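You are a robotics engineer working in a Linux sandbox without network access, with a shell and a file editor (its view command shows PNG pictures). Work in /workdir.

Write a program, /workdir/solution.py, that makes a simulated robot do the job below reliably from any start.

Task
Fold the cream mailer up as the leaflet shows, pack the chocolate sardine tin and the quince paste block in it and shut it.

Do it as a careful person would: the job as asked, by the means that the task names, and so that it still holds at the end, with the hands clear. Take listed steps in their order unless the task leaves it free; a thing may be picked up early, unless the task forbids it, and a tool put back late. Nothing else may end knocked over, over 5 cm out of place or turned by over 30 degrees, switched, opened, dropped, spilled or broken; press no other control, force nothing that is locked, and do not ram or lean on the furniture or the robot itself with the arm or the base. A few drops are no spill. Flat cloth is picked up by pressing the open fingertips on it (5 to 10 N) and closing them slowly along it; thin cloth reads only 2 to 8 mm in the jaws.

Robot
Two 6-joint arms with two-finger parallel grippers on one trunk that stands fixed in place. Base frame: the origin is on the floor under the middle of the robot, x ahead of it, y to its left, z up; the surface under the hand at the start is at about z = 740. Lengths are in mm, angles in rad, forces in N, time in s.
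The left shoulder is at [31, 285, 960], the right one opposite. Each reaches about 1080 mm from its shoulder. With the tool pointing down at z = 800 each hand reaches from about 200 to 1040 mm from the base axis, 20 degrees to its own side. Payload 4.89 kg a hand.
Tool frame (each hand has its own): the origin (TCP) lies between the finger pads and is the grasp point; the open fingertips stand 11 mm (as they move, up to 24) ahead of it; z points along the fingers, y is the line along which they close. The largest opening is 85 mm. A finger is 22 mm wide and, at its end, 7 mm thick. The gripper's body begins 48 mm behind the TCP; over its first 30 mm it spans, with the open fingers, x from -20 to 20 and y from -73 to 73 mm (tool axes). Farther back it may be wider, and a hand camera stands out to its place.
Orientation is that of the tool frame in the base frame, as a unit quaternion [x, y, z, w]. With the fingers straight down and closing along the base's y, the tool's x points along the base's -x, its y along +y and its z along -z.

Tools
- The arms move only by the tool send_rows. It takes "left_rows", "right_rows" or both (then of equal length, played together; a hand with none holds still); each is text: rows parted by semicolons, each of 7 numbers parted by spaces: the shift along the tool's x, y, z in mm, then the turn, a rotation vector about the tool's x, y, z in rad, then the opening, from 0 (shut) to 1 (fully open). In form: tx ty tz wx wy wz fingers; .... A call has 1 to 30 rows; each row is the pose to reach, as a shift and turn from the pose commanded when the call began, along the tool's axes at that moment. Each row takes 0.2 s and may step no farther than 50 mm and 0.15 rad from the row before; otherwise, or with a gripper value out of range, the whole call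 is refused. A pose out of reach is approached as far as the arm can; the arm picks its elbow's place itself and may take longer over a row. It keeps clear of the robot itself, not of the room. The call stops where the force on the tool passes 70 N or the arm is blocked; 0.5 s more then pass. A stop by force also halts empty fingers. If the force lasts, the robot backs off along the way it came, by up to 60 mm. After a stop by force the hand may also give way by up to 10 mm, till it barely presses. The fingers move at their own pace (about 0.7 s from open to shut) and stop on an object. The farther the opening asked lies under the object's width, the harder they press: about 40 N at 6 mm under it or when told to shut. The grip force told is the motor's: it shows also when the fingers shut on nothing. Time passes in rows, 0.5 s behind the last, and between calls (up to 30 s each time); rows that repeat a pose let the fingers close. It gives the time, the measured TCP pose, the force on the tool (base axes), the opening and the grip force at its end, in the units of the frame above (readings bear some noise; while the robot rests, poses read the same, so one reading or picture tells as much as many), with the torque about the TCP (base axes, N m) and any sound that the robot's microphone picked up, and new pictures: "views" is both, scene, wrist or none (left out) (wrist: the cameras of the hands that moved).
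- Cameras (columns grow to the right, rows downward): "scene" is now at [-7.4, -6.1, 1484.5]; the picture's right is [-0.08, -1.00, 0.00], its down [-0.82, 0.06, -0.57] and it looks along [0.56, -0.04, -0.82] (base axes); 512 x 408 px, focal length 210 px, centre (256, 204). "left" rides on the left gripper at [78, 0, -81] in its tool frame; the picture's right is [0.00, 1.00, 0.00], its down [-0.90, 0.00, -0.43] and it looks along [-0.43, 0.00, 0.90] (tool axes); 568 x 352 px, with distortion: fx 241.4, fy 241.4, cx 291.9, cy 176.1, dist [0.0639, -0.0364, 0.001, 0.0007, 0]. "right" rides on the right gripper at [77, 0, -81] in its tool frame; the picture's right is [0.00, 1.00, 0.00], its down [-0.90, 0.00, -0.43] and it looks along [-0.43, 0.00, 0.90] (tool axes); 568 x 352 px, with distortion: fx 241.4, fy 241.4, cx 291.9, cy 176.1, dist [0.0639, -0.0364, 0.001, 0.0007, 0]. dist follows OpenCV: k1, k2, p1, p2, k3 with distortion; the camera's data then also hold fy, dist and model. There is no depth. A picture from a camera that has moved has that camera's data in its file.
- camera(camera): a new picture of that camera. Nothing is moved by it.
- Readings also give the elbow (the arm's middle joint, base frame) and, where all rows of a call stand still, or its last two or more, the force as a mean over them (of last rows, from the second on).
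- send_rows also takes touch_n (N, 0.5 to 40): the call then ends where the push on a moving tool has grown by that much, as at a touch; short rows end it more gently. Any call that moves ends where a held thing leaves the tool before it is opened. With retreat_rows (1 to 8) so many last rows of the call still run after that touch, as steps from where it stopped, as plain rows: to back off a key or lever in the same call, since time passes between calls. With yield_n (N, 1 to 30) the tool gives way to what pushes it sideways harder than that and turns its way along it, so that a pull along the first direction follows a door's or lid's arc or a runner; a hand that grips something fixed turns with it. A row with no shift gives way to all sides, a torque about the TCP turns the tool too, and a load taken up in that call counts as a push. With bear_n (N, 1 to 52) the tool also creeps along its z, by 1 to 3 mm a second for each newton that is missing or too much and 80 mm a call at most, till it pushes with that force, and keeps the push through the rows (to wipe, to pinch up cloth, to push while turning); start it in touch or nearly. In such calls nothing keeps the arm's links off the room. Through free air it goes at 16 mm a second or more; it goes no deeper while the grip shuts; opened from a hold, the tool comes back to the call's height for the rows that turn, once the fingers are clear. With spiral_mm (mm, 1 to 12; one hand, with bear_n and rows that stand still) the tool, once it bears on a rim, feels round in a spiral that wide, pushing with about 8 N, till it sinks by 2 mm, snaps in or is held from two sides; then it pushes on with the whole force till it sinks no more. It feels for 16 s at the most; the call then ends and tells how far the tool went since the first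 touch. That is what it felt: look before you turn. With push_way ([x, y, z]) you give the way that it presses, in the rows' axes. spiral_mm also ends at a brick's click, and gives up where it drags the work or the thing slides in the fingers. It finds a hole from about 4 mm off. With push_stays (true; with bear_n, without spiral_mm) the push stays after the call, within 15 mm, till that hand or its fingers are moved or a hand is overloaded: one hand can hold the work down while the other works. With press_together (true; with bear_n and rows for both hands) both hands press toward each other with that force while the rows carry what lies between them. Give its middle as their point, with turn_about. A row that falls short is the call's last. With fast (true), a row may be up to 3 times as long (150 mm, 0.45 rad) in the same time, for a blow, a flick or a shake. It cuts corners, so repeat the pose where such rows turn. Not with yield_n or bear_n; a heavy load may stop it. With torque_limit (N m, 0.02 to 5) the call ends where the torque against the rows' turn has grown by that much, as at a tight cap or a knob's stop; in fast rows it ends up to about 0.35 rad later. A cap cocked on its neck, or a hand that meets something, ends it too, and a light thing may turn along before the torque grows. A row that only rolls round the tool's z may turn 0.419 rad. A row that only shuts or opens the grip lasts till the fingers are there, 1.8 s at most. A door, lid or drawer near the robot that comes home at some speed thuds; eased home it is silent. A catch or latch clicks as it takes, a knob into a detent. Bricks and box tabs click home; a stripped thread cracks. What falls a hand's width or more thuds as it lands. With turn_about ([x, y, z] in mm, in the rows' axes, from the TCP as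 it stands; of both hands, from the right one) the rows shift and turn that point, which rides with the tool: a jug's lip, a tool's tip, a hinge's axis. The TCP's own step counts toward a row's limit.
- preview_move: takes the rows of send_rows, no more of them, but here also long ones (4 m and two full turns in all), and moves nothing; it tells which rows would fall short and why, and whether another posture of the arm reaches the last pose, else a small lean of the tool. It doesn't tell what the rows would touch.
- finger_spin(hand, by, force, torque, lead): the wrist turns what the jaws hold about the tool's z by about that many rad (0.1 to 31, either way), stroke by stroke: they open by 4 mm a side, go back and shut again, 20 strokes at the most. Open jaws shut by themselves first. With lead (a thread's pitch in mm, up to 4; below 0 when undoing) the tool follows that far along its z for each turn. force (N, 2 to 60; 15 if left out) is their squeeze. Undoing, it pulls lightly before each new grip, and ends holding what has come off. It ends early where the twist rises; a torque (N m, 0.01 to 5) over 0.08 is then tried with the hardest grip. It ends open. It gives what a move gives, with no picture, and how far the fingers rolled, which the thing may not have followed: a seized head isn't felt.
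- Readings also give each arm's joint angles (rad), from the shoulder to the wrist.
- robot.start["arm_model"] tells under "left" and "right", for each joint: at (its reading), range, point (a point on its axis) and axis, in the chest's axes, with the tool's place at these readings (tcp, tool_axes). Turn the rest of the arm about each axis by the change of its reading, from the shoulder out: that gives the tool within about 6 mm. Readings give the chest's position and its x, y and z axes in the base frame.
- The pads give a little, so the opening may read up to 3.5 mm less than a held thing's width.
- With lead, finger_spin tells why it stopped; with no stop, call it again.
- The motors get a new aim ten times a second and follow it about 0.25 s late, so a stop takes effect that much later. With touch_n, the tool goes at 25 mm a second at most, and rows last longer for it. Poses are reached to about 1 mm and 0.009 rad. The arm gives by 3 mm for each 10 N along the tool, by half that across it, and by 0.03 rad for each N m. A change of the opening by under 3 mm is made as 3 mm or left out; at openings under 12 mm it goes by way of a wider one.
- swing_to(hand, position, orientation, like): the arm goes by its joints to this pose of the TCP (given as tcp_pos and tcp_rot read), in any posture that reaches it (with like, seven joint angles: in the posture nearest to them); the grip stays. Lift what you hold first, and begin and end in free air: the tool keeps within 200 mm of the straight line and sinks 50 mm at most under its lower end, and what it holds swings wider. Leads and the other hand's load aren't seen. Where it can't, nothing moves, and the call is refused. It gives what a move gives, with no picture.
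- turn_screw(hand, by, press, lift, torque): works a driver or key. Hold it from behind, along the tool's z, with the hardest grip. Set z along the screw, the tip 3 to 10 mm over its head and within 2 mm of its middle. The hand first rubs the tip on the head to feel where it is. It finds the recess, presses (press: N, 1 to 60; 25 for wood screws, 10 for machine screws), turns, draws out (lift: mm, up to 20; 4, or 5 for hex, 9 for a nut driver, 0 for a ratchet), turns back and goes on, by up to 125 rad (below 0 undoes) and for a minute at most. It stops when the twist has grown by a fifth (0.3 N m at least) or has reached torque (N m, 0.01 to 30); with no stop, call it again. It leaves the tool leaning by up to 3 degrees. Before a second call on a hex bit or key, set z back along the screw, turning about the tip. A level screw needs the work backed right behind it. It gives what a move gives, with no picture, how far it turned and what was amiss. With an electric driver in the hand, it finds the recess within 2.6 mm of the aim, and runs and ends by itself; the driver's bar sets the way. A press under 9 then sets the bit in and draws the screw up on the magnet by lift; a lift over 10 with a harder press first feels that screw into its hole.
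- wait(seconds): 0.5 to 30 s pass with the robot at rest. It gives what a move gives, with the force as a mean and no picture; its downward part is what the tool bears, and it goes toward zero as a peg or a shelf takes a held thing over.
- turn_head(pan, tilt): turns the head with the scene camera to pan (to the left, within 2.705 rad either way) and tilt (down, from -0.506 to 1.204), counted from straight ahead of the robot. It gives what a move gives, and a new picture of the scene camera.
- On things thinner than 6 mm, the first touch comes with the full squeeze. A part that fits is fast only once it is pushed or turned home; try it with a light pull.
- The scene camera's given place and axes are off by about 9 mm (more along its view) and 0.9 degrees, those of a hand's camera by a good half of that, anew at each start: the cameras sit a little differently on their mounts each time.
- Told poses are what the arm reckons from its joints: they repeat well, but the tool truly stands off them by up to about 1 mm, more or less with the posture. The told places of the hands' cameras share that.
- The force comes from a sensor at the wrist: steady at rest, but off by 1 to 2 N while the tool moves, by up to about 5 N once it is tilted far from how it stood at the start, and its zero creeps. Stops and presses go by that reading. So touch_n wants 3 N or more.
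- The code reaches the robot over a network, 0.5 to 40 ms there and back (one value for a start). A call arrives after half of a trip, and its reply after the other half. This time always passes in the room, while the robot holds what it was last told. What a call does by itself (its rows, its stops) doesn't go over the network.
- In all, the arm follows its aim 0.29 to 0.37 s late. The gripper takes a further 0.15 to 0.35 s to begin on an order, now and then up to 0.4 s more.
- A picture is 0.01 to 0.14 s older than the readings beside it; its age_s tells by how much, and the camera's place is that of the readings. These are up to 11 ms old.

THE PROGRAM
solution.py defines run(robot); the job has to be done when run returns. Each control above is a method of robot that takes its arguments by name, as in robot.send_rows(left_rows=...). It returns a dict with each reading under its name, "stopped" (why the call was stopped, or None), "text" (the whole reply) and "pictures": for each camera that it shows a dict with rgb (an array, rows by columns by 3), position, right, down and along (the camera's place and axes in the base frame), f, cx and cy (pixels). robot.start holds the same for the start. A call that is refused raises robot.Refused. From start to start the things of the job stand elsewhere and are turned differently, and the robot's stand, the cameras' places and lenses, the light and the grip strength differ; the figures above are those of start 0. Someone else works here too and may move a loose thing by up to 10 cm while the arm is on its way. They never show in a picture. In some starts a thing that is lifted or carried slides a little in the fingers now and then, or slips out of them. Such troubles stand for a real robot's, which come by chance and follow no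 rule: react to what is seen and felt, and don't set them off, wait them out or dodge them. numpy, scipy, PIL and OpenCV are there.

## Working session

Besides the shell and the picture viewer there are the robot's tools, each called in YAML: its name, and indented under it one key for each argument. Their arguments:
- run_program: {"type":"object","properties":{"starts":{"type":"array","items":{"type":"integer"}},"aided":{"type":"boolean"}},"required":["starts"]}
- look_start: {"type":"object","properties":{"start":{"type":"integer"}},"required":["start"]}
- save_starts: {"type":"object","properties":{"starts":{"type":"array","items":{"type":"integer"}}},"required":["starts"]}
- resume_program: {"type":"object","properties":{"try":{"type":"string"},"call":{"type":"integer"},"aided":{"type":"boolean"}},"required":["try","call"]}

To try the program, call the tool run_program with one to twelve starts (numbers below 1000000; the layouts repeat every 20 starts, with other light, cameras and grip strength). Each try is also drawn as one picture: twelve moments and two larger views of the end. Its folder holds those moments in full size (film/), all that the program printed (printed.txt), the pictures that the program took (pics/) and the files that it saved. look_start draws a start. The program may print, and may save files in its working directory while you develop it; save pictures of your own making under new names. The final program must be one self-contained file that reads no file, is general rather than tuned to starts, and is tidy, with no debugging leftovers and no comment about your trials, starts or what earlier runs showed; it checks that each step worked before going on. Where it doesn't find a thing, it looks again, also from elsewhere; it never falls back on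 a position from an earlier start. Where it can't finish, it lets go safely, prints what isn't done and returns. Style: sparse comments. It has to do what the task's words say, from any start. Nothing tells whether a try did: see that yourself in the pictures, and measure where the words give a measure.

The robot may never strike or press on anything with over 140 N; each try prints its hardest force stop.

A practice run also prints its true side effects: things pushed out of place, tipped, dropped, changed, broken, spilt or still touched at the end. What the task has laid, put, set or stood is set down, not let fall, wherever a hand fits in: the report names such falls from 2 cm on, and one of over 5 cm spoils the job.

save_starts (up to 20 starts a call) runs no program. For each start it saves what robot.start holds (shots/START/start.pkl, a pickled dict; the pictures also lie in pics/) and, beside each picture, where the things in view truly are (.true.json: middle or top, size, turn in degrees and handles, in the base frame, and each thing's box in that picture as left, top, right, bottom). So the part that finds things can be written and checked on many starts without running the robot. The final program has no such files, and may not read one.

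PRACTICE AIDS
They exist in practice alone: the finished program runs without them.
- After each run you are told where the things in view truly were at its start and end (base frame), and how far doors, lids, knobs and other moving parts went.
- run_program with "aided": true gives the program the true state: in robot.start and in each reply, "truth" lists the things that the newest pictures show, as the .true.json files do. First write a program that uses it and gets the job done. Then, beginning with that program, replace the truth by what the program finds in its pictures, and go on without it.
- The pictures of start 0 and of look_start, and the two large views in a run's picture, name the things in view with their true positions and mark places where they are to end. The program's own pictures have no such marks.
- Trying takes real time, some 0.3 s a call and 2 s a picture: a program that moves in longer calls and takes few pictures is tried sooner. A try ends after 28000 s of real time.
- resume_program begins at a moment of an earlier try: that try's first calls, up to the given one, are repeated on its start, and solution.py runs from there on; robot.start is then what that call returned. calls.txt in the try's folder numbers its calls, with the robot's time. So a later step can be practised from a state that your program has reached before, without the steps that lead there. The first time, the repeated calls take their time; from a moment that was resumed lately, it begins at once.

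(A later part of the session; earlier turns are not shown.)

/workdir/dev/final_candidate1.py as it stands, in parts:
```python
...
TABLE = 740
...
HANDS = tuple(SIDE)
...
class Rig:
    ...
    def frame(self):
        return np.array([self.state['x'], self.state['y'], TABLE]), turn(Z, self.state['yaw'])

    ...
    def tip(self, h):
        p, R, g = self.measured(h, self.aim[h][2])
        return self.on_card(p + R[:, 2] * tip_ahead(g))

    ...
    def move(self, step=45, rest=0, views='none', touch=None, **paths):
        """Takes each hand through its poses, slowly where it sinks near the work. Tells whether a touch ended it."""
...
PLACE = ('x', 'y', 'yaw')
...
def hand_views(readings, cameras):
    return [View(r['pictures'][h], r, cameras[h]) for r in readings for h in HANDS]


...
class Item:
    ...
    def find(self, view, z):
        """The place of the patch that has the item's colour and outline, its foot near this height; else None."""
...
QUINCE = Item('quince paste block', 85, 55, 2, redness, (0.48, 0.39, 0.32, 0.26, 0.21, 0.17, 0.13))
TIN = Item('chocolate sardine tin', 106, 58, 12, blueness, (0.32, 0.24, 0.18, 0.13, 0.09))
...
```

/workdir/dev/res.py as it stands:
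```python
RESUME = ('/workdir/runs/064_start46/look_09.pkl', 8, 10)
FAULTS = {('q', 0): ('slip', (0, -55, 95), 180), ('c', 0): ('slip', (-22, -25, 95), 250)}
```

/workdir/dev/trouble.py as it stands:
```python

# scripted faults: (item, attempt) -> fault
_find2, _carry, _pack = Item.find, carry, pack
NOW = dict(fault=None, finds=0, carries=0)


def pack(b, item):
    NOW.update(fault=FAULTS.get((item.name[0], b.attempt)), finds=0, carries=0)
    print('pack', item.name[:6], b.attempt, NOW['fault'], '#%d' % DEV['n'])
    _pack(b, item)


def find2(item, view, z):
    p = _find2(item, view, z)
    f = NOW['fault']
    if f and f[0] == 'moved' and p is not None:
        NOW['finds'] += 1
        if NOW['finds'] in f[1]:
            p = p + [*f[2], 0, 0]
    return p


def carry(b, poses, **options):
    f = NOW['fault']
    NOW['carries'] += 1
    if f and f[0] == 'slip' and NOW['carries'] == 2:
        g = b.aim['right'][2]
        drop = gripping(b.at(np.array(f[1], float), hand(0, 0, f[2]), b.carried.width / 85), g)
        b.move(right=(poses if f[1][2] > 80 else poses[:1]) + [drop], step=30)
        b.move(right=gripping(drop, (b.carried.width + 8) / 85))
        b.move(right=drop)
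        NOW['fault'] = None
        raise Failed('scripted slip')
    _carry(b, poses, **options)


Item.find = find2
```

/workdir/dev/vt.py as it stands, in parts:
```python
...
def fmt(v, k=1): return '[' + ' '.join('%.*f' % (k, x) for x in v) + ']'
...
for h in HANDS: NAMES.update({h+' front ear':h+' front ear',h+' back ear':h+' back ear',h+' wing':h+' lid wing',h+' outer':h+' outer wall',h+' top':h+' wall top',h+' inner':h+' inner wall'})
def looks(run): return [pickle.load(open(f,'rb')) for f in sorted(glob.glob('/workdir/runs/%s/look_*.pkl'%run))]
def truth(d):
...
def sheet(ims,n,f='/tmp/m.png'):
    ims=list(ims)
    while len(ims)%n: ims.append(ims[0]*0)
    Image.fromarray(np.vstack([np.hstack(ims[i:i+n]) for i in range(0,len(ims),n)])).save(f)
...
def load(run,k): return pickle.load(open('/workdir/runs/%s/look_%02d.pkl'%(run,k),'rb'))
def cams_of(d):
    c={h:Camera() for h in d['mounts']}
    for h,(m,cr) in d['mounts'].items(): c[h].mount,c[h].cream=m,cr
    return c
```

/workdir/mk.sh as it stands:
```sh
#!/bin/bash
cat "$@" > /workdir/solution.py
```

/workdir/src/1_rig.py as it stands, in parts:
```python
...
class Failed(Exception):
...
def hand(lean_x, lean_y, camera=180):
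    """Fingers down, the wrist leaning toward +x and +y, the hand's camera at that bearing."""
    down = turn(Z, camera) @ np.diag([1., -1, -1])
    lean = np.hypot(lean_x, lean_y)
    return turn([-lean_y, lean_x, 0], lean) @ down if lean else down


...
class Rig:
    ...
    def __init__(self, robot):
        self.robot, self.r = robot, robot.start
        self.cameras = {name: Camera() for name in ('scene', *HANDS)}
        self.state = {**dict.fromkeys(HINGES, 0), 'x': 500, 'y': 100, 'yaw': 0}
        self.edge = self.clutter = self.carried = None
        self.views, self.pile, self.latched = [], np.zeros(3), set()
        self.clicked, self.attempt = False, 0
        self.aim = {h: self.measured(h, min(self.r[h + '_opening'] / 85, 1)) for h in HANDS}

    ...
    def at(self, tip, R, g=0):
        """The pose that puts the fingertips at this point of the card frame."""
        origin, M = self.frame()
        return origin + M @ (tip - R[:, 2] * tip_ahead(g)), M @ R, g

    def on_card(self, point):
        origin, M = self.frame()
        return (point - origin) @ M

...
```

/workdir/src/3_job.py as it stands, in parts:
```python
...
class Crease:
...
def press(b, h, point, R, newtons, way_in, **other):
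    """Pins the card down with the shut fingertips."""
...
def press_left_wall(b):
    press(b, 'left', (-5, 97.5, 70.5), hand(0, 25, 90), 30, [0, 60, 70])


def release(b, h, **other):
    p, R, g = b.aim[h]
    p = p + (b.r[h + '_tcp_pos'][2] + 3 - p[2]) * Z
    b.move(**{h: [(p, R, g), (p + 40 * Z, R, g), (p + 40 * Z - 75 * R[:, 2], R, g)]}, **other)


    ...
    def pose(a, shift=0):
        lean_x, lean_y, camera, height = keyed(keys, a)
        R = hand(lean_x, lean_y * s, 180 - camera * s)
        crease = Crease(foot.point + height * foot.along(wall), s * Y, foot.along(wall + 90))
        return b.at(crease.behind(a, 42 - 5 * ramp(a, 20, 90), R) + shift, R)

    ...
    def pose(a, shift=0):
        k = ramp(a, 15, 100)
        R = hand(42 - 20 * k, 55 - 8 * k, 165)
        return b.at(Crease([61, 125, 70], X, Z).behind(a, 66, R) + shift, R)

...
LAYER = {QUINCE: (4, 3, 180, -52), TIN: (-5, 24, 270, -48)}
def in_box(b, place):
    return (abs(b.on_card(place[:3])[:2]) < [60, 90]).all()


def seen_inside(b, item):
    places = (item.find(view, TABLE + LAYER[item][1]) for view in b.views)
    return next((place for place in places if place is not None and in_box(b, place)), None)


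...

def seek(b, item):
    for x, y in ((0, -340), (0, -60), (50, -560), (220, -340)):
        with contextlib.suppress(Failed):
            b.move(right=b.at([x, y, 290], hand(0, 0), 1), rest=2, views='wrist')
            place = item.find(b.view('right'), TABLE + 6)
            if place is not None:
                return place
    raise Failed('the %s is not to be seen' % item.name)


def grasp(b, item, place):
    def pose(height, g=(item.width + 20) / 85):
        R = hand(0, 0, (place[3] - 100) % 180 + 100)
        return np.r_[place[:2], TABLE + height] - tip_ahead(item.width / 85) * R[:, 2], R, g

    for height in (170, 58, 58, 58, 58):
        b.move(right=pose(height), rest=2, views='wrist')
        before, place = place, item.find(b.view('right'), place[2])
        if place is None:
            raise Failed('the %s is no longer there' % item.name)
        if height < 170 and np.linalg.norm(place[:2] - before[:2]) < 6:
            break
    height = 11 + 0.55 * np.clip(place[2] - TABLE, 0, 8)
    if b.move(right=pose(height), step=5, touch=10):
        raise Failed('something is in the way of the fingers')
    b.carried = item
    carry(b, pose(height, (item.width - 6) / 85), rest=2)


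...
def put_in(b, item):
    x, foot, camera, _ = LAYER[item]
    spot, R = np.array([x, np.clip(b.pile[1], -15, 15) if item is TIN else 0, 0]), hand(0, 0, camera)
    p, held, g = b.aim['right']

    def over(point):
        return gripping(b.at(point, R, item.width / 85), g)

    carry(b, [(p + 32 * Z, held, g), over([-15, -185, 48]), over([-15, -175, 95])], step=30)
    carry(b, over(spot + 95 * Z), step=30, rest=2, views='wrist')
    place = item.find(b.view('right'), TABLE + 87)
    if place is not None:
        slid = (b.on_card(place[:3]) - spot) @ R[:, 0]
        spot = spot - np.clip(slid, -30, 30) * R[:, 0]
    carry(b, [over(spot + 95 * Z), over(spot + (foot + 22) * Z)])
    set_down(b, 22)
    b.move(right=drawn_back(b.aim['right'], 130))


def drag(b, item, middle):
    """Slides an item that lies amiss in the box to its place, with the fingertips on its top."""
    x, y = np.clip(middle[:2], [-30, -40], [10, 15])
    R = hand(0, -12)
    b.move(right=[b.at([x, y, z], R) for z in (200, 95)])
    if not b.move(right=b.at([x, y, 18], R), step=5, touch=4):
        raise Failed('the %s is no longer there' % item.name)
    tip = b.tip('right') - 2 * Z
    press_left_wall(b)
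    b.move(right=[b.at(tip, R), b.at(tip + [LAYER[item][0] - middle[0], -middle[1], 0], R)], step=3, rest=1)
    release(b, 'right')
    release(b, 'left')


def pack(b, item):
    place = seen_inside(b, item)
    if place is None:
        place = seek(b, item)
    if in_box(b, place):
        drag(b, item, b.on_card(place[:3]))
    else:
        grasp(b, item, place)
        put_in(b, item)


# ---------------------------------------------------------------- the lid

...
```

resume_program:
  try: "064_start46"
  call: 149
  aided: true

```text
start 46: the program ran to its end; ended at 514 s after 48 calls; force stops 0; side effects: parcel tin was dropped, not set down; parcel quince was dropped, not set down; chocolate sardine tin was let fall 7 cm into its place; quince paste block was let fall 6 cm into its place; picture: runs/066_start46/film.png
truly, at the start (base frame, mm): cream mailer middle [435.0, 224.0, 741.0], turned -100.0 degrees; chocolate sardine tin middle [487.0, -194.0, 758.0], turned 34.0 degrees; cream mailer inside top [439.0, 223.0, 743.0], turned -100.0 degrees; quince paste block middle [545.0, -268.0, 758.0], turned 41.0 degrees; cream mailer back wall middle [527.0, 207.0, 741.0], turned to -0.0 degrees (shut 90.0, open 0.0); cream mailer left back ear middle [547.0, 322.0, 741.0], turned to 0.0 degrees (shut 90.0, open 0.0); cream mailer lid middle [618.0, 191.0, 741.0], turned to -0.0 degrees (shut 90.0, open 0.0); cream mailer left lid wing middle [637.0, 297.0, 741.0], turned to 0.0 degrees (shut 90.0, open 0.0); cream mailer left outer wall middle [458.0, 350.0, 741.0], turned to -0.0 degrees (shut 90.0, open 0.0); cream mailer left wall top middle [465.0, 387.0, 741.0], turned to 0.0 degrees (shut 90.0, open 0.0); cream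 mailer right back ear middle [505.0, 93.0, 741.0], turned to 0.0 degrees (shut 90.0, open 0.0); cream mailer right lid wing middle [599.0, 85.0, 741.0], turned to 0.0 degrees (shut 90.0, open 0.0); cream mailer left inner wall middle [471.0, 423.0, 741.0], turned to 0.0 degrees (shut 90.0, open 0.0); cream mailer tuck flap middle [705.0, 175.0, 741.0], turned to -0.0 degrees (shut 90.0, open 0.0); cream mailer front wall middle [343.0, 240.0, 741.0], turned to 0.0 degrees (shut 90.0, open 0.0); cream mailer left front ear middle [365.0, 354.0, 741.0], turned to -0.0 degrees (shut 90.0, open 0.0)
truly, at the end (base frame, mm): cream mailer middle [384.0, 217.0, 741.0], turned -92.0 degrees; chocolate sardine tin middle [374.0, 221.0, 767.0], turned 105.0 degrees; cream mailer inside top [388.0, 217.0, 743.0], turned -92.0 degrees; quince paste block middle [388.0, 161.0, 753.0], turned 1.0 degrees; cream mailer tuck flap middle [483.0, 214.0, 950.0], turned to -0.0 degrees (shut 90.0, open 0.0); cream mailer right lid wing middle [455.0, 107.0, 866.0], turned to -0.0 degrees (shut 90.0, open 0.0); cream mailer left lid wing middle [461.0, 322.0, 866.0], turned to 1.3 degrees (shut 90.0, open 0.0); cream mailer left wall top middle [387.0, 307.0, 810.0], turned to 94.3 degrees (shut 90.0, open 0.0); cream mailer right wall top middle [381.0, 127.0, 810.0], turned to 93.8 degrees (shut 90.0, open 0.0); cream mailer lid middle [459.0, 215.0, 866.0], turned to -16.6 degrees (shut 90.0, open 0.0); cream mailer left outer wall middle [387.0, 310.0, 776.0], turned to 89.6 degrees (shut 90.0, open 0.0); cream mailer right outer wall middle [381.0, 124.0, 776.0], turned to 89.6 degrees (shut 90.0, open 0.0); cream mailer left inner wall middle [387.0, 303.0, 776.0], turned to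 85.1 degrees (shut 90.0, open 0.0); cream mailer right inner wall middle [382.0, 130.0, 776.0], turned to 86.0 degrees (shut 90.0, open 0.0); cream mailer left front ear middle [354.0, 308.0, 775.0], turned to 89.5 degrees (shut 90.0, open 0.0); cream mailer right front ear middle [349.0, 128.0, 775.0], turned to 89.5 degrees (shut 90.0, open 0.0)
truly, parts that move: cream mailer back wall turns from 90 (shut) to 0 (open) degrees: -0 at the start, -0 to 90.6 on the way, 90.5 at the end; cream mailer left back ear turns from 90 (shut) to 0 (open) degrees: 0 at the start, 0 to 89.5 on the way, 89.5 at the end; cream mailer lid turns from 90 (shut) to 0 (open) degrees: -0 at the start, -16.6 to -0 on the way, -16.6 at the end; cream mailer left lid wing turns from 90 (shut) to 0 (open) degrees: 0 at the start, 0 to 1.4 on the way, 1.3 at the end; cream mailer left outer wall turns from 90 (shut) to 0 (open) degrees: -0 at the start, -0 to 89.7 on the way, 89.6 at the end; cream mailer left wall top turns from 90 (shut) to 0 (open) degrees: 0 at the start, 0 to 94.3 on the way, 94.3 at the end; cream mailer right back ear turns from 90 (shut) to 0 (open) degrees: 0 at the start, 0 to 0 on the way, 0 at the end; cream mailer right lid wing turns from 90 (shut) to 0 (open) degrees: 0 at the start, 0 to 0 on the way, -0 at the end
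pack quince 0 ('slip', (0, -55, 95), 180) #149
#157 failed: scripted slip
L1 #163 430s pack-quince-paste m[0.68]  err[-1.6 -0.1 0.1]rbe+90
pack quince 1 None #163
L2 #172 456s pack-quince-paste m[0.69]  err[-1.5 -0.2 0.1]rbe+90
pack chocol 0 ('slip', (-22, -25, 95), 250) #172
#180 failed: scripted slip
L3 #186 487s pack-chocolate-sardine m[0.69]  err[-1.6 -0.2 0.3]rbe+90
pack chocol 1 None #186
L4 #197 514s pack-chocolate-sardine m[0.68]  err[-1.5 -0.3 0.3]rbe+90
real 161
```

```bash
cd /workdir && awk '{n=substr($1,2)+0; if($1=="find"||(n>=163&&n<=172)||n>=186)print}' runs/066_start46/notes.txt | sed -E 's/ M\[.*//' | cut -c1-110 | tail -48
```

```text
  find quince None [545.0 -268.0 758.0] 41
  find quince None [545.0 -268.0 758.0] 41
  find quince None [545.0 -268.0 758.0] 41
  find quince None [545.0 -268.0 758.0] 41
  find quince [540.8 -265.7 750.8 40.7] [545.0 -268.0 758.0] 41
  find quince [543.1 -269.2 749.8 41.4] [545.0 -268.0 758.0] 41
  find quince [542.7 -269.6 749.7 41.8] [545.0 -268.0 758.0] 41
#163 430s look:583 L[-10.6 140.1 300.3] w85 F[-0 -0 -1] R[-10.4 -140.9 300.3] w85 F[-0 1 -0]
  find quince [393.5 161.3 743.1 3.4] [394.0 164.0 753.0] 3
  find quince [393.5 161.3 743.1 3.4] [394.0 164.0 753.0] 3
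#164 434s drag:1092 R[3.0 -40.5 95.0] w0 F[-0 1 0]
#165 438s drag:1093 R[3.4 -40.3 25.7] w0 F[0 1 0]
#166 441s press:626 L[-5.4 97.3 82.3] w0 F[1 0 -2]
#167 442s press:629 L[-4.3 97.5 69.0] w0 F[-2 0 10]
#168 444s press:633 L[-4.1 98.2 68.6] w0 F[-5 2 31]
#169 449s drag:1097 R[4.0 14.3 24.7] w0 F[1 0 -0]
#170 450s release:647 R[4.1 -1.8 141.3] w0 F[0 1 -1]
#171 452s release:647 L[-4.9 128.9 178.9] w0 F[0 0 -1]
#172 456s look:583 L[-10.4 140.1 299.7] w85 F[-0 -0 -1] R[-10.2 -141.3 299.9] w85 F[-0 1 -0]
  find quince [392.8 173.1 741.9 3.0] [393.0 176.0 753.0] 3
  find chocol None [487.0 -194.0 758.0] 34
  find chocol None [487.0 -194.0 758.0] 34
  find chocol None [487.0 -194.0 758.0] 34
  find chocol None [487.0 -194.0 758.0] 34
  find chocol [488.6 -194.7 745.2 34.5] [487.0 -194.0 758.0] 34
  find chocol [487.9 -193.3 744.3 35.0] [487.0 -194.0 758.0] 34
  find chocol [488.4 -192.7 746.4 34.7] [487.0 -194.0 758.0] 34
#186 487s look:583 L[-9.4 140.0 299.8] w85 F[0 0 -1] R[-11.5 -139.1 300.4] w85 F[-0 0 -0]
  find chocol None [371.0 237.0 766.0] 105
  find chocol None [371.0 237.0 766.0] 105
  find chocol None [371.0 237.0 766.0] 105
  find chocol None [371.0 237.0 766.0] 105
#187 492s seek:1030 R[-1.6 -339.1 290.9] w85 F[0 0 0]
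  find chocol None [371.0 237.0 766.0] 105
#188 494s seek:1030 R[-1.4 -59.3 289.9] w85 F[-0 1 1]
  find chocol [374.6 240.3 741.7 109.8] [371.0 237.0 766.0] 105
#189 496s drag:1092 R[-9.1 15.4 95.1] w0 F[-0 0 -0]
#190 499s drag:1093 R[-9.0 15.7 40.3] w0 F[1 2 1]
#191 502s press:626 L[-5.6 97.5 82.6] w0 F[-0 0 -1]
#192 504s press:629 L[-5.0 98.0 69.2] w0 F[-2 0 11]
#193 505s press:633 L[-4.9 98.1 68.8] w0 F[-7 1 32]
#194 508s drag:1097 R[-5.1 -6.1 41.9] w0 F[0 6 6]
#195 509s release:647 R[-5.6 -23.6 158.2] w0 F[0 1 -1]
#196 511s release:647 L[-5.1 129.0 179.9] w0 F[0 0 -2]
#197 514s look:583 L[-10.0 139.9 300.4] w85 F[0 0 -1] R[-9.2 -140.1 300.8] w85 F[-0 0 -0]
  find chocol [372.9 198.6 729.9 102.9] [374.0 221.0 767.0] 105
```

```bash
cd /workdir && python3 - <<'E'
s=open('src/3_job.py').read()
old=s[s.index("    tip = b.tip('right') - 2 * Z"):s.index("def pack(b, item):")]
new='''    top = b.tip('right')
    press_left_wall(b)
    press(b, 'right', top - Z, R, 14, 15 * Z)
    p, R, g = b.aim['right']
    b.move(right=(p + b.frame()[1] @ [LAYER[item][0] - middle[0], -middle[1], 0], R, g), step=3, rest=1)
    release(b, 'right')
    release(b, 'left')


'''
s=s.replace(old,new)
open('src/3_job.py','w').write(s)
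E
sed -i 's/8, 10)/8, None)/' dev/res.py; ./mk.sh src/*.py dev/res.py dev/hook.py dev/trouble.py
```

```text
(no output)
```

resume_program:
  try: "064_start46"
  call: 149
  aided: true

```text
start 46: the program ran to its end; ended at 683 s after 114 calls; force stops 0; side effects: parcel tin was dropped, not set down; chocolate sardine tin was let fall 6 cm into its place; picture: runs/067_start46/film.png
truly, at the start (base frame, mm): cream mailer middle [435.0, 224.0, 741.0], turned -100.0 degrees; chocolate sardine tin middle [487.0, -194.0, 758.0], turned 34.0 degrees; cream mailer inside top [439.0, 223.0, 743.0], turned -100.0 degrees; quince paste block middle [545.0, -268.0, 758.0], turned 41.0 degrees; cream mailer back wall middle [527.0, 207.0, 741.0], turned to -0.0 degrees (shut 90.0, open 0.0); cream mailer left back ear middle [547.0, 322.0, 741.0], turned to 0.0 degrees (shut 90.0, open 0.0); cream mailer lid middle [618.0, 191.0, 741.0], turned to -0.0 degrees (shut 90.0, open 0.0); cream mailer left lid wing middle [637.0, 297.0, 741.0], turned to 0.0 degrees (shut 90.0, open 0.0); cream mailer left outer wall middle [458.0, 350.0, 741.0], turned to -0.0 degrees (shut 90.0, open 0.0); cream mailer left wall top middle [465.0, 387.0, 741.0], turned to 0.0 degrees (shut 90.0, open 0.0); cream mailer right back ear middle [505.0, 93.0, 741.0], turned to 0.0 degrees (shut 90.0, open 0.0); cream mailer right lid wing middle [599.0, 85.0, 741.0], turned to 0.0 degrees (shut 90.0, open 0.0); cream mailer left inner wall middle [471.0, 423.0, 741.0], turned to 0.0 degrees (shut 90.0, open 0.0); cream mailer tuck flap middle [705.0, 175.0, 741.0], turned to -0.0 degrees (shut 90.0, open 0.0); cream mailer front wall middle [343.0, 240.0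, 741.0], turned to 0.0 degrees (shut 90.0, open 0.0); cream mailer left front ear middle [365.0, 354.0, 741.0], turned to -0.0 degrees (shut 90.0, open 0.0)
truly, at the end (base frame, mm): cream mailer right wall top middle [369.0, 121.0, 810.0], turned to 92.8 degrees (shut 90.0, open 0.0); cream mailer left wall top middle [386.0, 301.0, 810.0], turned to 94.1 degrees (shut 90.0, open 0.0); cream mailer right lid wing middle [370.0, 129.0, 785.0], turned to 88.5 degrees (shut 90.0, open 0.0); cream mailer left lid wing middle [385.0, 291.0, 785.0], turned to 93.4 degrees (shut 90.0, open 0.0); cream mailer right outer wall middle [369.0, 118.0, 776.0], turned to 89.6 degrees (shut 90.0, open 0.0); cream mailer lid middle [378.0, 211.0, 810.0], turned to 89.2 degrees (shut 90.0, open 0.0); cream mailer left outer wall middle [386.0, 304.0, 776.0], turned to 89.6 degrees (shut 90.0, open 0.0); cream mailer right inner wall middle [370.0, 125.0, 776.0], turned to 87.1 degrees (shut 90.0, open 0.0); cream mailer left inner wall middle [386.0, 297.0, 776.0], turned to 85.2 degrees (shut 90.0, open 0.0); cream mailer tuck flap middle [322.0, 216.0, 779.0], turned to 90.5 degrees (shut 90.0, open 0.0); cream mailer front wall middle [319.0, 217.0, 776.0], turned to 89.5 degrees (shut 90.0, open 0.0); cream mailer back wall middle [436.0, 206.0, 776.0], turned to 90.8 degrees (shut 90.0, open 0.0)
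truly, parts that move: cream mailer back wall turns from 90 (shut) to 0 (open) degrees: -0 at the start, -0 to 91.1 on the way, 90.8 at the end; cream mailer left back ear turns from 90 (shut) to 0 (open) degrees: 0 at the start, 0 to 89.5 on the way, 89.5 at the end; cream mailer lid turns from 90 (shut) to 0 (open) degrees: -0 at the start, -53.3 to 89.2 on the way, 89.2 at the end; cream mailer left lid wing turns from 90 (shut) to 0 (open) degrees: 0 at the start, 0 to 160.4 on the way, 93.4 at the end; cream mailer left outer wall turns from 90 (shut) to 0 (open) degrees: -0 at the start, -0 to 90 on the way, 89.6 at the end; cream mailer left wall top turns from 90 (shut) to 0 (open) degrees: 0 at the start, 0 to 94.3 on the way, 94.1 at the end; cream mailer right back ear turns from 90 (shut) to 0 (open) degrees: 0 at the start, 0 to 0 on the way, 0 at the end; cream mailer right lid wing turns from 90 (shut) to 0 (open) degrees: 0 at the start, 0 to 160.3 on the way, 88.5 at the end
pack quince 0 ('slip', (0, -55, 95), 180) #149
#157 failed: scripted slip
L1 #163 430s pack-quince-paste m[0.68]  err[-1.7 -0.2 0.2]rbe+90
pack quince 1 None #163
L2 #175 460s pack-quince-paste m[0.69]  err[-1.7 -0.3 0.2]rbe+90
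pack chocol 0 ('slip', (-22, -25, 95), 250) #175
#183 failed: scripted slip
L3 #189 492s pack-chocolate-sardine m[0.67]  err[-1.9 -0.0 0.2]rbe+90
pack chocol 1 None #189
L4 #201 518s pack-chocolate-sardine m[0.69]  err[-1.2 -0.3 0.2]rbe+90
L5 #211 545s fold-right-wing m[0.68] rwing=94 err[-1.6 0.3 0.1]rbe+90
L6 #221 572s fold-left-wing m[0.69] lwing=95 err[-1.6 0.1 0.1]rbe+90
L7 #233 602s fold-tuck m[0.68] tuck=61 err[-1.8 0.1 -0.0]rbe+90
L8 #254 656s shut-lid m[0.62] lid=79 tuck=89 err[-1.0 -0.0 0.0]tuck-11 rbe+90 rwing+6
L9 #263 683s shut-lid m[0.64] lid=89 tuck=84 err[-0.3 0.1 -0.1]tuck-6 rbe+90 rwing+6
real 505
```

```bash
cd /workdir && awk '{n=substr($1,2)+0; if($1=="find"||(n>=164&&n<=173)||(n>=189&&n<=201)||n>=243)print}' runs/067_start46/notes.txt | sed -E 's/ M\[[^]]*\] t0//; s/rbe=0//' | cut -c1-120 | grep -v None | tail -52; python3 - <<'E'
exec(open('/workdir/dev/vt.py').read())
ims=[]
for k in (3,4):
    d=load('067_start46',k); print({n:(t['centre'],t['yaw'],t.get('tilt')) for n,t in d['T'].items() if 'tin' in n or 'quince' in n})
    ims+=[d['r']['pictures'][h]['rgb'][20:250,170:420] for h in HANDS]
sheet(ims,4)
E
```

```text
  find quince [393.3 160.5 741.3 3.4] [394.0 165.0 753.0] 3
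#164 434s drag:1092 R[3.3 -40.5 95.0] w0 F[0 1 0] lt=94 li=85  ri=86
#165 438s drag:1093 R[3.6 -40.2 25.5] w0 F[-0 2 0] lt=94 li=85  rt=94 ri=85 | stopped in row 16 (right hand): the force 
#166 441s press:626 L[-5.8 97.0 82.5] w0 F[0 0 -2] lt=94 li=85  rt=94 ri=85
#167 442s press:629 L[-5.1 97.4 69.2] w0 F[-3 0 12] lt=94 li=85  rt=94 ri=85
#168 444s press:633 L[-4.9 97.6 68.7] w0 F[-7 1 28] lt=94 li=85  rt=94 ri=85
#169 445s press:626 R[3.0 -40.9 37.5] w0 F[0 1 -1] lt=94 li=85  rt=94 ri=85
#170 447s press:629 R[3.1 -40.4 25.8] w0 F[-1 2 7] lt=94 li=85  rt=94 ri=85
#171 448s press:633 R[3.0 -40.1 25.2] w0 F[0 2 10] lt=94 li=85  rt=94 ri=85
#172 453s drag:1099 R[4.6 15.3 24.7] w0 F[-0 -3 8] lt=94 li=85  rt=94 ri=85
#173 454s release:647 R[3.9 0.2 142.3] w0 F[0 1 -0] lt=94 li=85  rt=94 ri=85
  find quince [394.1 214.1 734.8 3.2] [395.0 220.0 753.0] 3
  find chocol [488.1 -194.4 745.9 34.4] [487.0 -194.0 758.0] 34
  find chocol [487.6 -193.4 744.8 34.7] [487.0 -194.0 758.0] 34
  find chocol [488.0 -193.0 746.6 34.5] [487.0 -194.0 758.0] 34
#189 492s look:583 L[-10.0 139.9 300.0] w85 F[0 0 -1] R[-11.4 -139.8 300.1] w84 F[0 0 -0] lt=94 li=85  ri=85
  find chocol [356.9 210.9 738.6 90.5] [360.0 185.0 772.0] 89
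  find chocol [356.9 210.9 738.6 90.5] [360.0 185.0 772.0] 89
#190 496s drag:1092 R[-25.3 -5.2 95.2] w0 F[0 1 -0] lt=94 li=85  ri=85
#191 499s drag:1093 R[-25.3 -4.9 45.8] w0 F[0 1 1] lt=94 li=85  ri=86 | stopped in row 13 (right hand): the force on the
#192 502s press:626 L[-5.4 97.7 83.0] w0 F[0 1 -1] lt=94 li=85  ri=86
#193 503s press:629 L[-5.1 97.8 69.2] w0 F[-2 0 10] lt=94 li=85  ri=86
#194 505s press:633 L[-4.7 98.3 68.5] w0 F[-4 2 31] lt=94 li=85  ri=86
#195 506s press:626 R[-26.0 -5.9 56.7] w0 F[-0 1 -1] lt=94 li=85  ri=86
#196 508s press:629 R[-25.5 -5.6 45.6] w0 F[0 0 6] lt=94 li=85  ri=86
#197 509s press:633 R[-25.5 -5.6 45.5] w0 F[-1 -1 12] lt=94 li=85  ri=86
#198 511s drag:1099 R[-6.2 -0.6 45.9] w0 F[-5 -1 14] lt=94 li=85  ri=86
#199 513s release:647 R[-5.6 -16.6 162.1] w0 F[0 1 -1] lt=94 li=85  ri=86
#200 514s release:647 L[-5.5 129.2 178.9] w0 F[0 1 -2] lt=94 li=85  ri=86
#201 518s look:583 L[-9.9 139.6 300.0] w85 F[0 -0 -1] R[-9.9 -140.6 299.4] w85 F[-0 1 -0] lt=94 li=85  ri=86
  find chocol [380.6 213.8 734.7 89.1] [379.0 184.0 772.0] 90
#243 628s tuck_in:1199 R[-18.8 -16.3 128.8] w39 F[-1 2 2] lid=48 tuck=104 lt=94 li=85  ri=86
#244 630s tuck_in:1201 R[-15.7 -16.2 129.8] w34 F[-3 2 2] lid=48 tuck=110 lt=94 li=85  ri=86
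#245 633s tuck_in:1202 R[-33.0 -16.2 96.7] w34 F[-0 3 1] lid=68 tuck=110 lt=94 li=85  ri=86 | stopped in row 7 (right ha
#246 634s tuck_in:1202 L[-4.6 98.6 68.7] w0 F[1 1 -0] R[-33.4 -16.3 97.1] w34 F[-0 2 1] lid=68 tuck=109 lt=94 li=85  ri=
#247 636s tuck_in:1201 R[-11.7 -15.2 129.4] w30 F[-1 2 1] lid=49 tuck=109 lt=94 li=85  ri=86
#248 638s tuck_in:1202 R[-29.5 -15.4 96.6] w29 F[-2 2 1] lid=70 tuck=106 lt=94 li=85  ri=86
#249 641s tuck_in:1203 R[-38.7 -14.8 99.3] w41 F[-0 -0 3] lid=76 tuck=101 lt=94 li=85  rwing=89 ri=86
#250 644s shut:1219 R[-41.9 -14.3 77.9] w47 F[-3 2 12] lid=77 tuck=100 lt=94 li=85  rwing=88
#251 649s shut:1220  lid=78 tuck=100 lt=94 li=85  rwing=88
#252 652s shut:1221 R[30.8 -220.0 188.9] w0 F[0 1 -0] lid=77 tuck=100 lt=94 li=85  rwing=88
#253 653s release:647 L[-4.3 130.4 178.3] w0 F[0 0 -2] lid=77 tuck=100 lt=94 li=85  rwing=88
#254 656s look:583 L[-10.2 139.2 300.1] w85 F[-0 0 -1] R[-9.3 -140.4 299.2] w85 F[0 1 -0] lid=77 tuck=100 lt=94 li=85  r
#255 662s press:626 L[-4.9 97.4 82.3] w0 F[0 1 -1] tuck=100 lt=94 li=85  rwing=88
#256 663s press:629 L[-4.8 97.4 69.4] w0 F[-2 0 11] tuck=100 lt=94 li=85  rwing=88
#257 665s press:633 L[-4.7 97.8 68.7] w0 F[-5 0 30] tuck=100 lt=94 li=85  rwing=88
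#258 667s shut:1218 R[-30.1 -15.0 120.0] w40 F[-0 1 0] tuck=100 lt=94 li=85  rwing=88
#259 671s shut:1219 R[-41.9 -15.6 73.5] w44 F[2 1 7] lid=86 tuck=94 lt=94 li=85  rwing=88
#260 676s shut:1220  lid=89 lt=94 li=85  rwing=88
#261 679s shut:1221 R[30.2 -220.2 188.5] w0 F[-1 1 0] lid=89 lt=94 li=85  rwing=88
#262 681s release:647 L[-4.7 128.8 178.7] w0 F[0 0 -2] lid=89 lt=94 li=85  rwing=88
#263 683s look:583 L[-9.8 139.8 299.7] w85 F[-0 -0 -1] R[-9.3 -140.4 299.2] w85 F[0 1 -0] lid=89 lt=94 li=85  rwing=88
{'chocolate sardine tin': ([360.0, 185.0, 772.0], 89.0, 22), 'quince paste block': ([389.0, 220.0, 753.0], 1.0, 0)}
{'chocolate sardine tin': ([379.0, 184.0, 772.0], 90.0, 21), 'quince paste block': ([389.0, 220.0, 753.0], 1.0, 0)}
```

View /tmp/m.png

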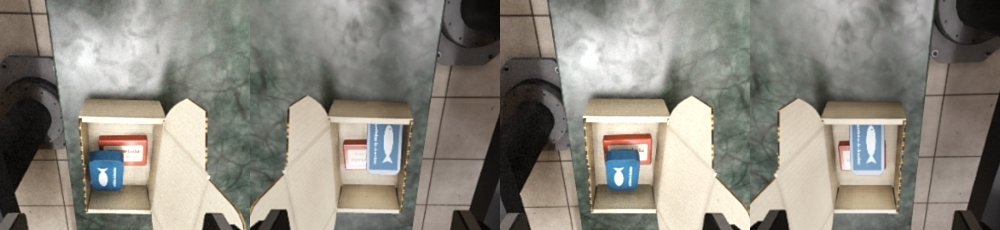

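```bash
cd /workdir && cat > /tmp/v.py <<'E'
exec(open('/workdir/dev/vt.py').read())
def show(run,k,item):
    d=load(run,k); V=hand_views([d['r']],cams_of(d)); t=np.array(d['T'][item.name]['centre'])
    P=[item.find(v,TABLE+LAYER[item][1]) for v in V]
    ok=[p for p in P if p is not None]
    print(run,k,item.name[:3],[None if p is None else fmt(p[:3]-t+[0,0,10],0) for p in P],'mean',fmt(np.mean(ok,0)[:2]-t[:2],0) if ok else None)
for r,k,i in (('067_start46',1,QUINCE),('067_start46',2,QUINCE),('067_start46',3,TIN),('067_start46',4,TIN),('066_start46',3,TIN),('066_start46',4,TIN),('065_start46',3,TIN)): show(r,k,i)
for r in sorted(glob.glob('/workdir/runs/06[01]*')):
    for f in sorted(glob.glob(r+'/look_*.pkl')):
        d=pickle.load(open(f,'rb'))
        if d['tag'].startswith('pack'): show(r.split('/')[-1],int(f[-6:-4]),QUINCE if 'quince' in d['tag'] else TIN)
E
python3 /tmp/v.py
```

```text
067_start46 1 qui ['[-1 -4 -2]', None] mean [-1 -4]
067_start46 2 qui ['[-1 -6 -8]', '[-1 5 -9]'] mean [-1 -0]
067_start46 3 cho [None, '[-3 26 -23]'] mean [-3 26]
067_start46 4 cho [None, '[2 30 -27]'] mean [2 30]
066_start46 3 cho [None, None] mean None
066_start46 4 cho ['[-1 -22 -27]', None] mean [-1 -22]
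065_start46 3 cho [None, '[-2 26 -23]'] mean [-2 26]
060_start209 11 qui ['[-0 -0 -1]', '[-1 5 -6]'] mean [-1 3]
060_start209 12 cho ['[0 -7 -5]', '[-1 10 -8]'] mean [-0 2]
060_start210 10 qui ['[1 -4 -5]', '[-0 4 -6]'] mean [1 0]
060_start210 11 cho ['[1 -3 0]', '[-0 7 -5]'] mean [0 2]
060_start211 10 qui ['[1 -3 -4]', '[-1 7 -12]'] mean [-0 2]
060_start211 11 cho ['[-0 -5 -2]', '[-1 8 -6]'] mean [-1 2]
060_start214 10 qui ['[-0 -3 -2]', '[-1 2 -3]'] mean [-0 -0]
060_start214 11 cho ['[0 -5 -2]', '[-0 9 -7]'] mean [-0 2]
060_start216 10 qui ['[0 -4 -3]', '[-1 10 -14]'] mean [-1 3]
060_start216 11 cho ['[-1 -8 -5]', '[-1 8 -6]'] mean [-1 0]
061_start208 10 qui ['[1 -4 -5]', '[-0 10 -15]'] mean [0 3]
061_start208 11 cho ['[1 -8 -6]', '[0 9 -9]'] mean [1 0]
061_start217 11 qui ['[0 -3 -4]', '[-0 4 -4]'] mean [-0 0]
061_start217 12 cho ['[-0 -4 -1]', '[0 7 -5]'] mean [-0 2]
061_start219 10 qui ['[1 -2 -2]', '[-1 5 -7]'] mean [-0 1]
061_start219 11 cho ['[0 -5 -1]', '[0 5 -4]'] mean [0 0]
061_start221 10 qui ['[-1 -2 -2]', '[-1 4 -4]'] mean [-1 1]
061_start221 11 cho ['[-1 -4 -1]', '[-2 7 -3]'] mean [-2 1]
061_start223 11 qui ['[0 -5 -7]', '[0 6 -8]'] mean [0 0]
061_start223 12 cho ['[0 -10 -8]', '[-1 13 -12]'] mean [-1 1]
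061_start224 10 qui ['[-1 -3 -2]', '[-2 3 -6]'] mean [-1 -0]
061_start224 11 cho ['[-1 -6 -2]', '[-1 8 -8]'] mean [-1 1]
061_start227 10 qui ['[-0 -4 -1]', '[-1 2 -5]'] mean [-1 -1]
061_start227 11 cho ['[1 -7 -1]', '[-0 6 -5]'] mean [0 -0]
```

```bash
cd /workdir && python3 - <<'E'
s=open('src/3_job.py').read()
old=s[s.index("def seen_inside(b, item):"):s.index("def grasp(b, item, place):")]
new='''def seek(b, item):
    """The item's place: in the box if the last look showed it there, else where the right hand's camera finds it."""
    z = TABLE + LAYER[item][1]
    for view in b.views:
        place, eye = item.find(view, z), view.pose()[0]
        if place is not None and in_box(b, place):
            return np.r_[eye + (place[:3] - eye) * (z - eye[2]) / (place[2] - eye[2]), place[3]]
    for x, y in ((0, -340), (0, -60), (50, -560), (220, -340)):
        with contextlib.suppress(Failed):
            b.move(right=b.at([x, y, 290], hand(0, 0), 1), rest=2, views='wrist')
            place = item.find(b.view('right'), TABLE + 6)
            if place is not None:
                return place
    raise Failed('the %s is not to be seen' % item.name)


def packed(b, item):
    b.found = seek(b, item)
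    body = b.on_card(item.body(b.found))
    return in_box(b, b.found) and body[:, 0].min() > LAYER[item][3] and abs(body[:, 1].mean()) < 16


'''
s=s.replace(old,new)
old=s[s.index("def pack(b, item):"):s.index("# ---------------------------------------------------------------- the lid")]
new='''def pack(b, item):
    if in_box(b, b.found):
        drag(b, item, b.on_card(b.found[:3]))
    else:
        grasp(b, item, b.found)
        put_in(b, item)


'''
s=s.replace(old,new)
s=s.replace("np.array([x, np.clip(b.pile[1], -15, 15) if item is TIN else 0, 0]), hand(0, 0, camera)","x * X, hand(0, 0, camera)")
open('src/3_job.py','w').write(s)
s=open('src/1_rig.py').read()
s=s.replace('''        self.edge = self.clutter = self.carried = None
        self.views, self.pile, self.latched = [], np.zeros(3), set()
''','''        self.edge = self.clutter = self.found = self.carried = None
        self.views, self.latched = [], set()
''')
open('src/1_rig.py','w').write(s)
E
grep -n pile src/*.py; cat > dev/res.py <<'E'
RESUME = ('/workdir/runs/064_start46/look_09.pkl', 8, None)
FAULTS = {('q', 0): ('moved', (2, 3), (25, -25)), ('c', 0): ('slip', (-7, -28, 95), 270)}
E
./mk.sh src/*.py dev/res.py dev/hook.py dev/trouble.py
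```

```text
(no output)
```

resume_program:
  try: "064_start46"
  call: 149
  aided: true

```text
start 46: the program ran to its end; ended at 645 s after 100 calls; force stops 0; side effects: parcel tin was dropped, not set down; chocolate sardine tin was let fall 6 cm into its place; picture: runs/068_start46/film.png
truly, at the start (base frame, mm): cream mailer middle [435.0, 224.0, 741.0], turned -100.0 degrees; chocolate sardine tin middle [487.0, -194.0, 758.0], turned 34.0 degrees; cream mailer inside top [439.0, 223.0, 743.0], turned -100.0 degrees; quince paste block middle [545.0, -268.0, 758.0], turned 41.0 degrees; cream mailer back wall middle [527.0, 207.0, 741.0], turned to -0.0 degrees (shut 90.0, open 0.0); cream mailer left back ear middle [547.0, 322.0, 741.0], turned to 0.0 degrees (shut 90.0, open 0.0); cream mailer lid middle [618.0, 191.0, 741.0], turned to -0.0 degrees (shut 90.0, open 0.0); cream mailer left lid wing middle [637.0, 297.0, 741.0], turned to 0.0 degrees (shut 90.0, open 0.0); cream mailer left outer wall middle [458.0, 350.0, 741.0], turned to -0.0 degrees (shut 90.0, open 0.0); cream mailer left wall top middle [465.0, 387.0, 741.0], turned to 0.0 degrees (shut 90.0, open 0.0); cream mailer right back ear middle [505.0, 93.0, 741.0], turned to 0.0 degrees (shut 90.0, open 0.0); cream mailer right lid wing middle [599.0, 85.0, 741.0], turned to 0.0 degrees (shut 90.0, open 0.0); cream mailer left inner wall middle [471.0, 423.0, 741.0], turned to 0.0 degrees (shut 90.0, open 0.0); cream mailer tuck flap middle [705.0, 175.0, 741.0], turned to -0.0 degrees (shut 90.0, open 0.0); cream mailer front wall middle [343.0, 240.0, 741.0], turned to 0.0 degrees (shut 90.0, open 0.0); cream mailer left front ear middle [365.0,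 354.0, 741.0], turned to -0.0 degrees (shut 90.0, open 0.0)
truly, at the end (base frame, mm): cream mailer right wall top middle [392.0, 132.0, 810.0], turned to 92.6 degrees (shut 90.0, open 0.0); cream mailer left wall top middle [390.0, 312.0, 810.0], turned to 94.2 degrees (shut 90.0, open 0.0); cream mailer right lid wing middle [393.0, 142.0, 782.0], turned to 93.0 degrees (shut 90.0, open 0.0); cream mailer left lid wing middle [391.0, 303.0, 783.0], turned to 93.7 degrees (shut 90.0, open 0.0); cream mailer right outer wall middle [392.0, 129.0, 776.0], turned to 89.6 degrees (shut 90.0, open 0.0); cream mailer left outer wall middle [390.0, 316.0, 776.0], turned to 89.6 degrees (shut 90.0, open 0.0); cream mailer right inner wall middle [392.0, 136.0, 776.0], turned to 86.8 degrees (shut 90.0, open 0.0); cream mailer lid middle [391.0, 222.0, 808.0], turned to 91.2 degrees (shut 90.0, open 0.0); cream mailer left inner wall middle [390.0, 309.0, 776.0], turned to 85.2 degrees (shut 90.0, open 0.0); cream mailer front wall middle [332.0, 221.0, 776.0], turned to 89.3 degrees (shut 90.0, open 0.0); cream mailer back wall middle [449.0, 223.0, 776.0], turned to 91.1 degrees (shut 90.0, open 0.0)
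truly, parts that move: cream mailer back wall turns from 90 (shut) to 0 (open) degrees: -0 at the start, -0 to 91.1 on the way, 91.1 at the end; cream mailer left back ear turns from 90 (shut) to 0 (open) degrees: 0 at the start, 0 to 89.5 on the way, 89.5 at the end; cream mailer lid turns from 90 (shut) to 0 (open) degrees: -0 at the start, -52.6 to 91.2 on the way, 91.2 at the end; cream mailer left lid wing turns from 90 (shut) to 0 (open) degrees: 0 at the start, 0 to 161 on the way, 93.7 at the end; cream mailer left outer wall turns from 90 (shut) to 0 (open) degrees: -0 at the start, -0 to 90 on the way, 89.6 at the end; cream mailer left wall top turns from 90 (shut) to 0 (open) degrees: 0 at the start, 0 to 94.3 on the way, 94.2 at the end; cream mailer right back ear turns from 90 (shut) to 0 (open) degrees: 0 at the start, 0 to 0 on the way, 0 at the end; cream mailer right lid wing turns from 90 (shut) to 0 (open) degrees: 0 at the start, 0 to 159.8 on the way, 93 at the end
pack quince 0 ('moved', (2, 3), (25, -25)) #150
#154 failed: something is in the way of the fingers
L1 #158 416s pack-quince-paste m[0.69]  err[-1.2 -0.3 -0.1]rbe+90
pack quince 1 None #159
L2 #170 448s pack-quince-paste m[0.70]  err[-1.5 -0.1 -0.1]rbe+90
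pack chocol 0 ('slip', (-7, -28, 95), 270) #171
#178 failed: scripted slip
L3 #184 481s pack-chocolate-sardine m[0.70]  err[-1.7 -0.3 0.1]rbe+90
pack chocol 1 None #184
L4 #196 508s pack-chocolate-sardine m[0.68]  err[-1.7 -0.1 0.0]rbe+90
L5 #206 534s fold-right-wing m[0.68] rwing=94 err[-1.4 0.0 0.1]rbe+90
L6 #216 562s fold-left-wing m[0.69] lwing=95 err[-1.8 -0.4 -0.1]rbe+90
L7 #228 591s fold-tuck m[0.68] tuck=60 err[-1.8 -0.3 -0.0]rbe+90
L8 #249 645s shut-lid m[0.63] lid=92 tuck=80 err[-0.5 0.0 0.1]tuck-8 rbe+90
real 401
```

```bash
cd /workdir; cat > dev/trouble2.py <<'E'

_carry_out = carry_out
K = dict(i=0)


def carry_out(b, act, done, outcomes):
    d = SHIFT.get(K['i'])
    K['i'] += 1

    def act2():
        if d and b.attempt == 0:
            for k, v in zip(PLACE, d):
                b.state[k] += v
        act()
    _carry_out(b, act2, done, outcomes)
E
cat > dev/res.py <<'E'
UNTIL = 3
SHIFT = {0: (-50, 80, 12), 1: (0, -70, 0)}
E
./mk.sh src/*.py dev/res.py dev/hook.py dev/trouble2.py
```

```text
(no output)
```

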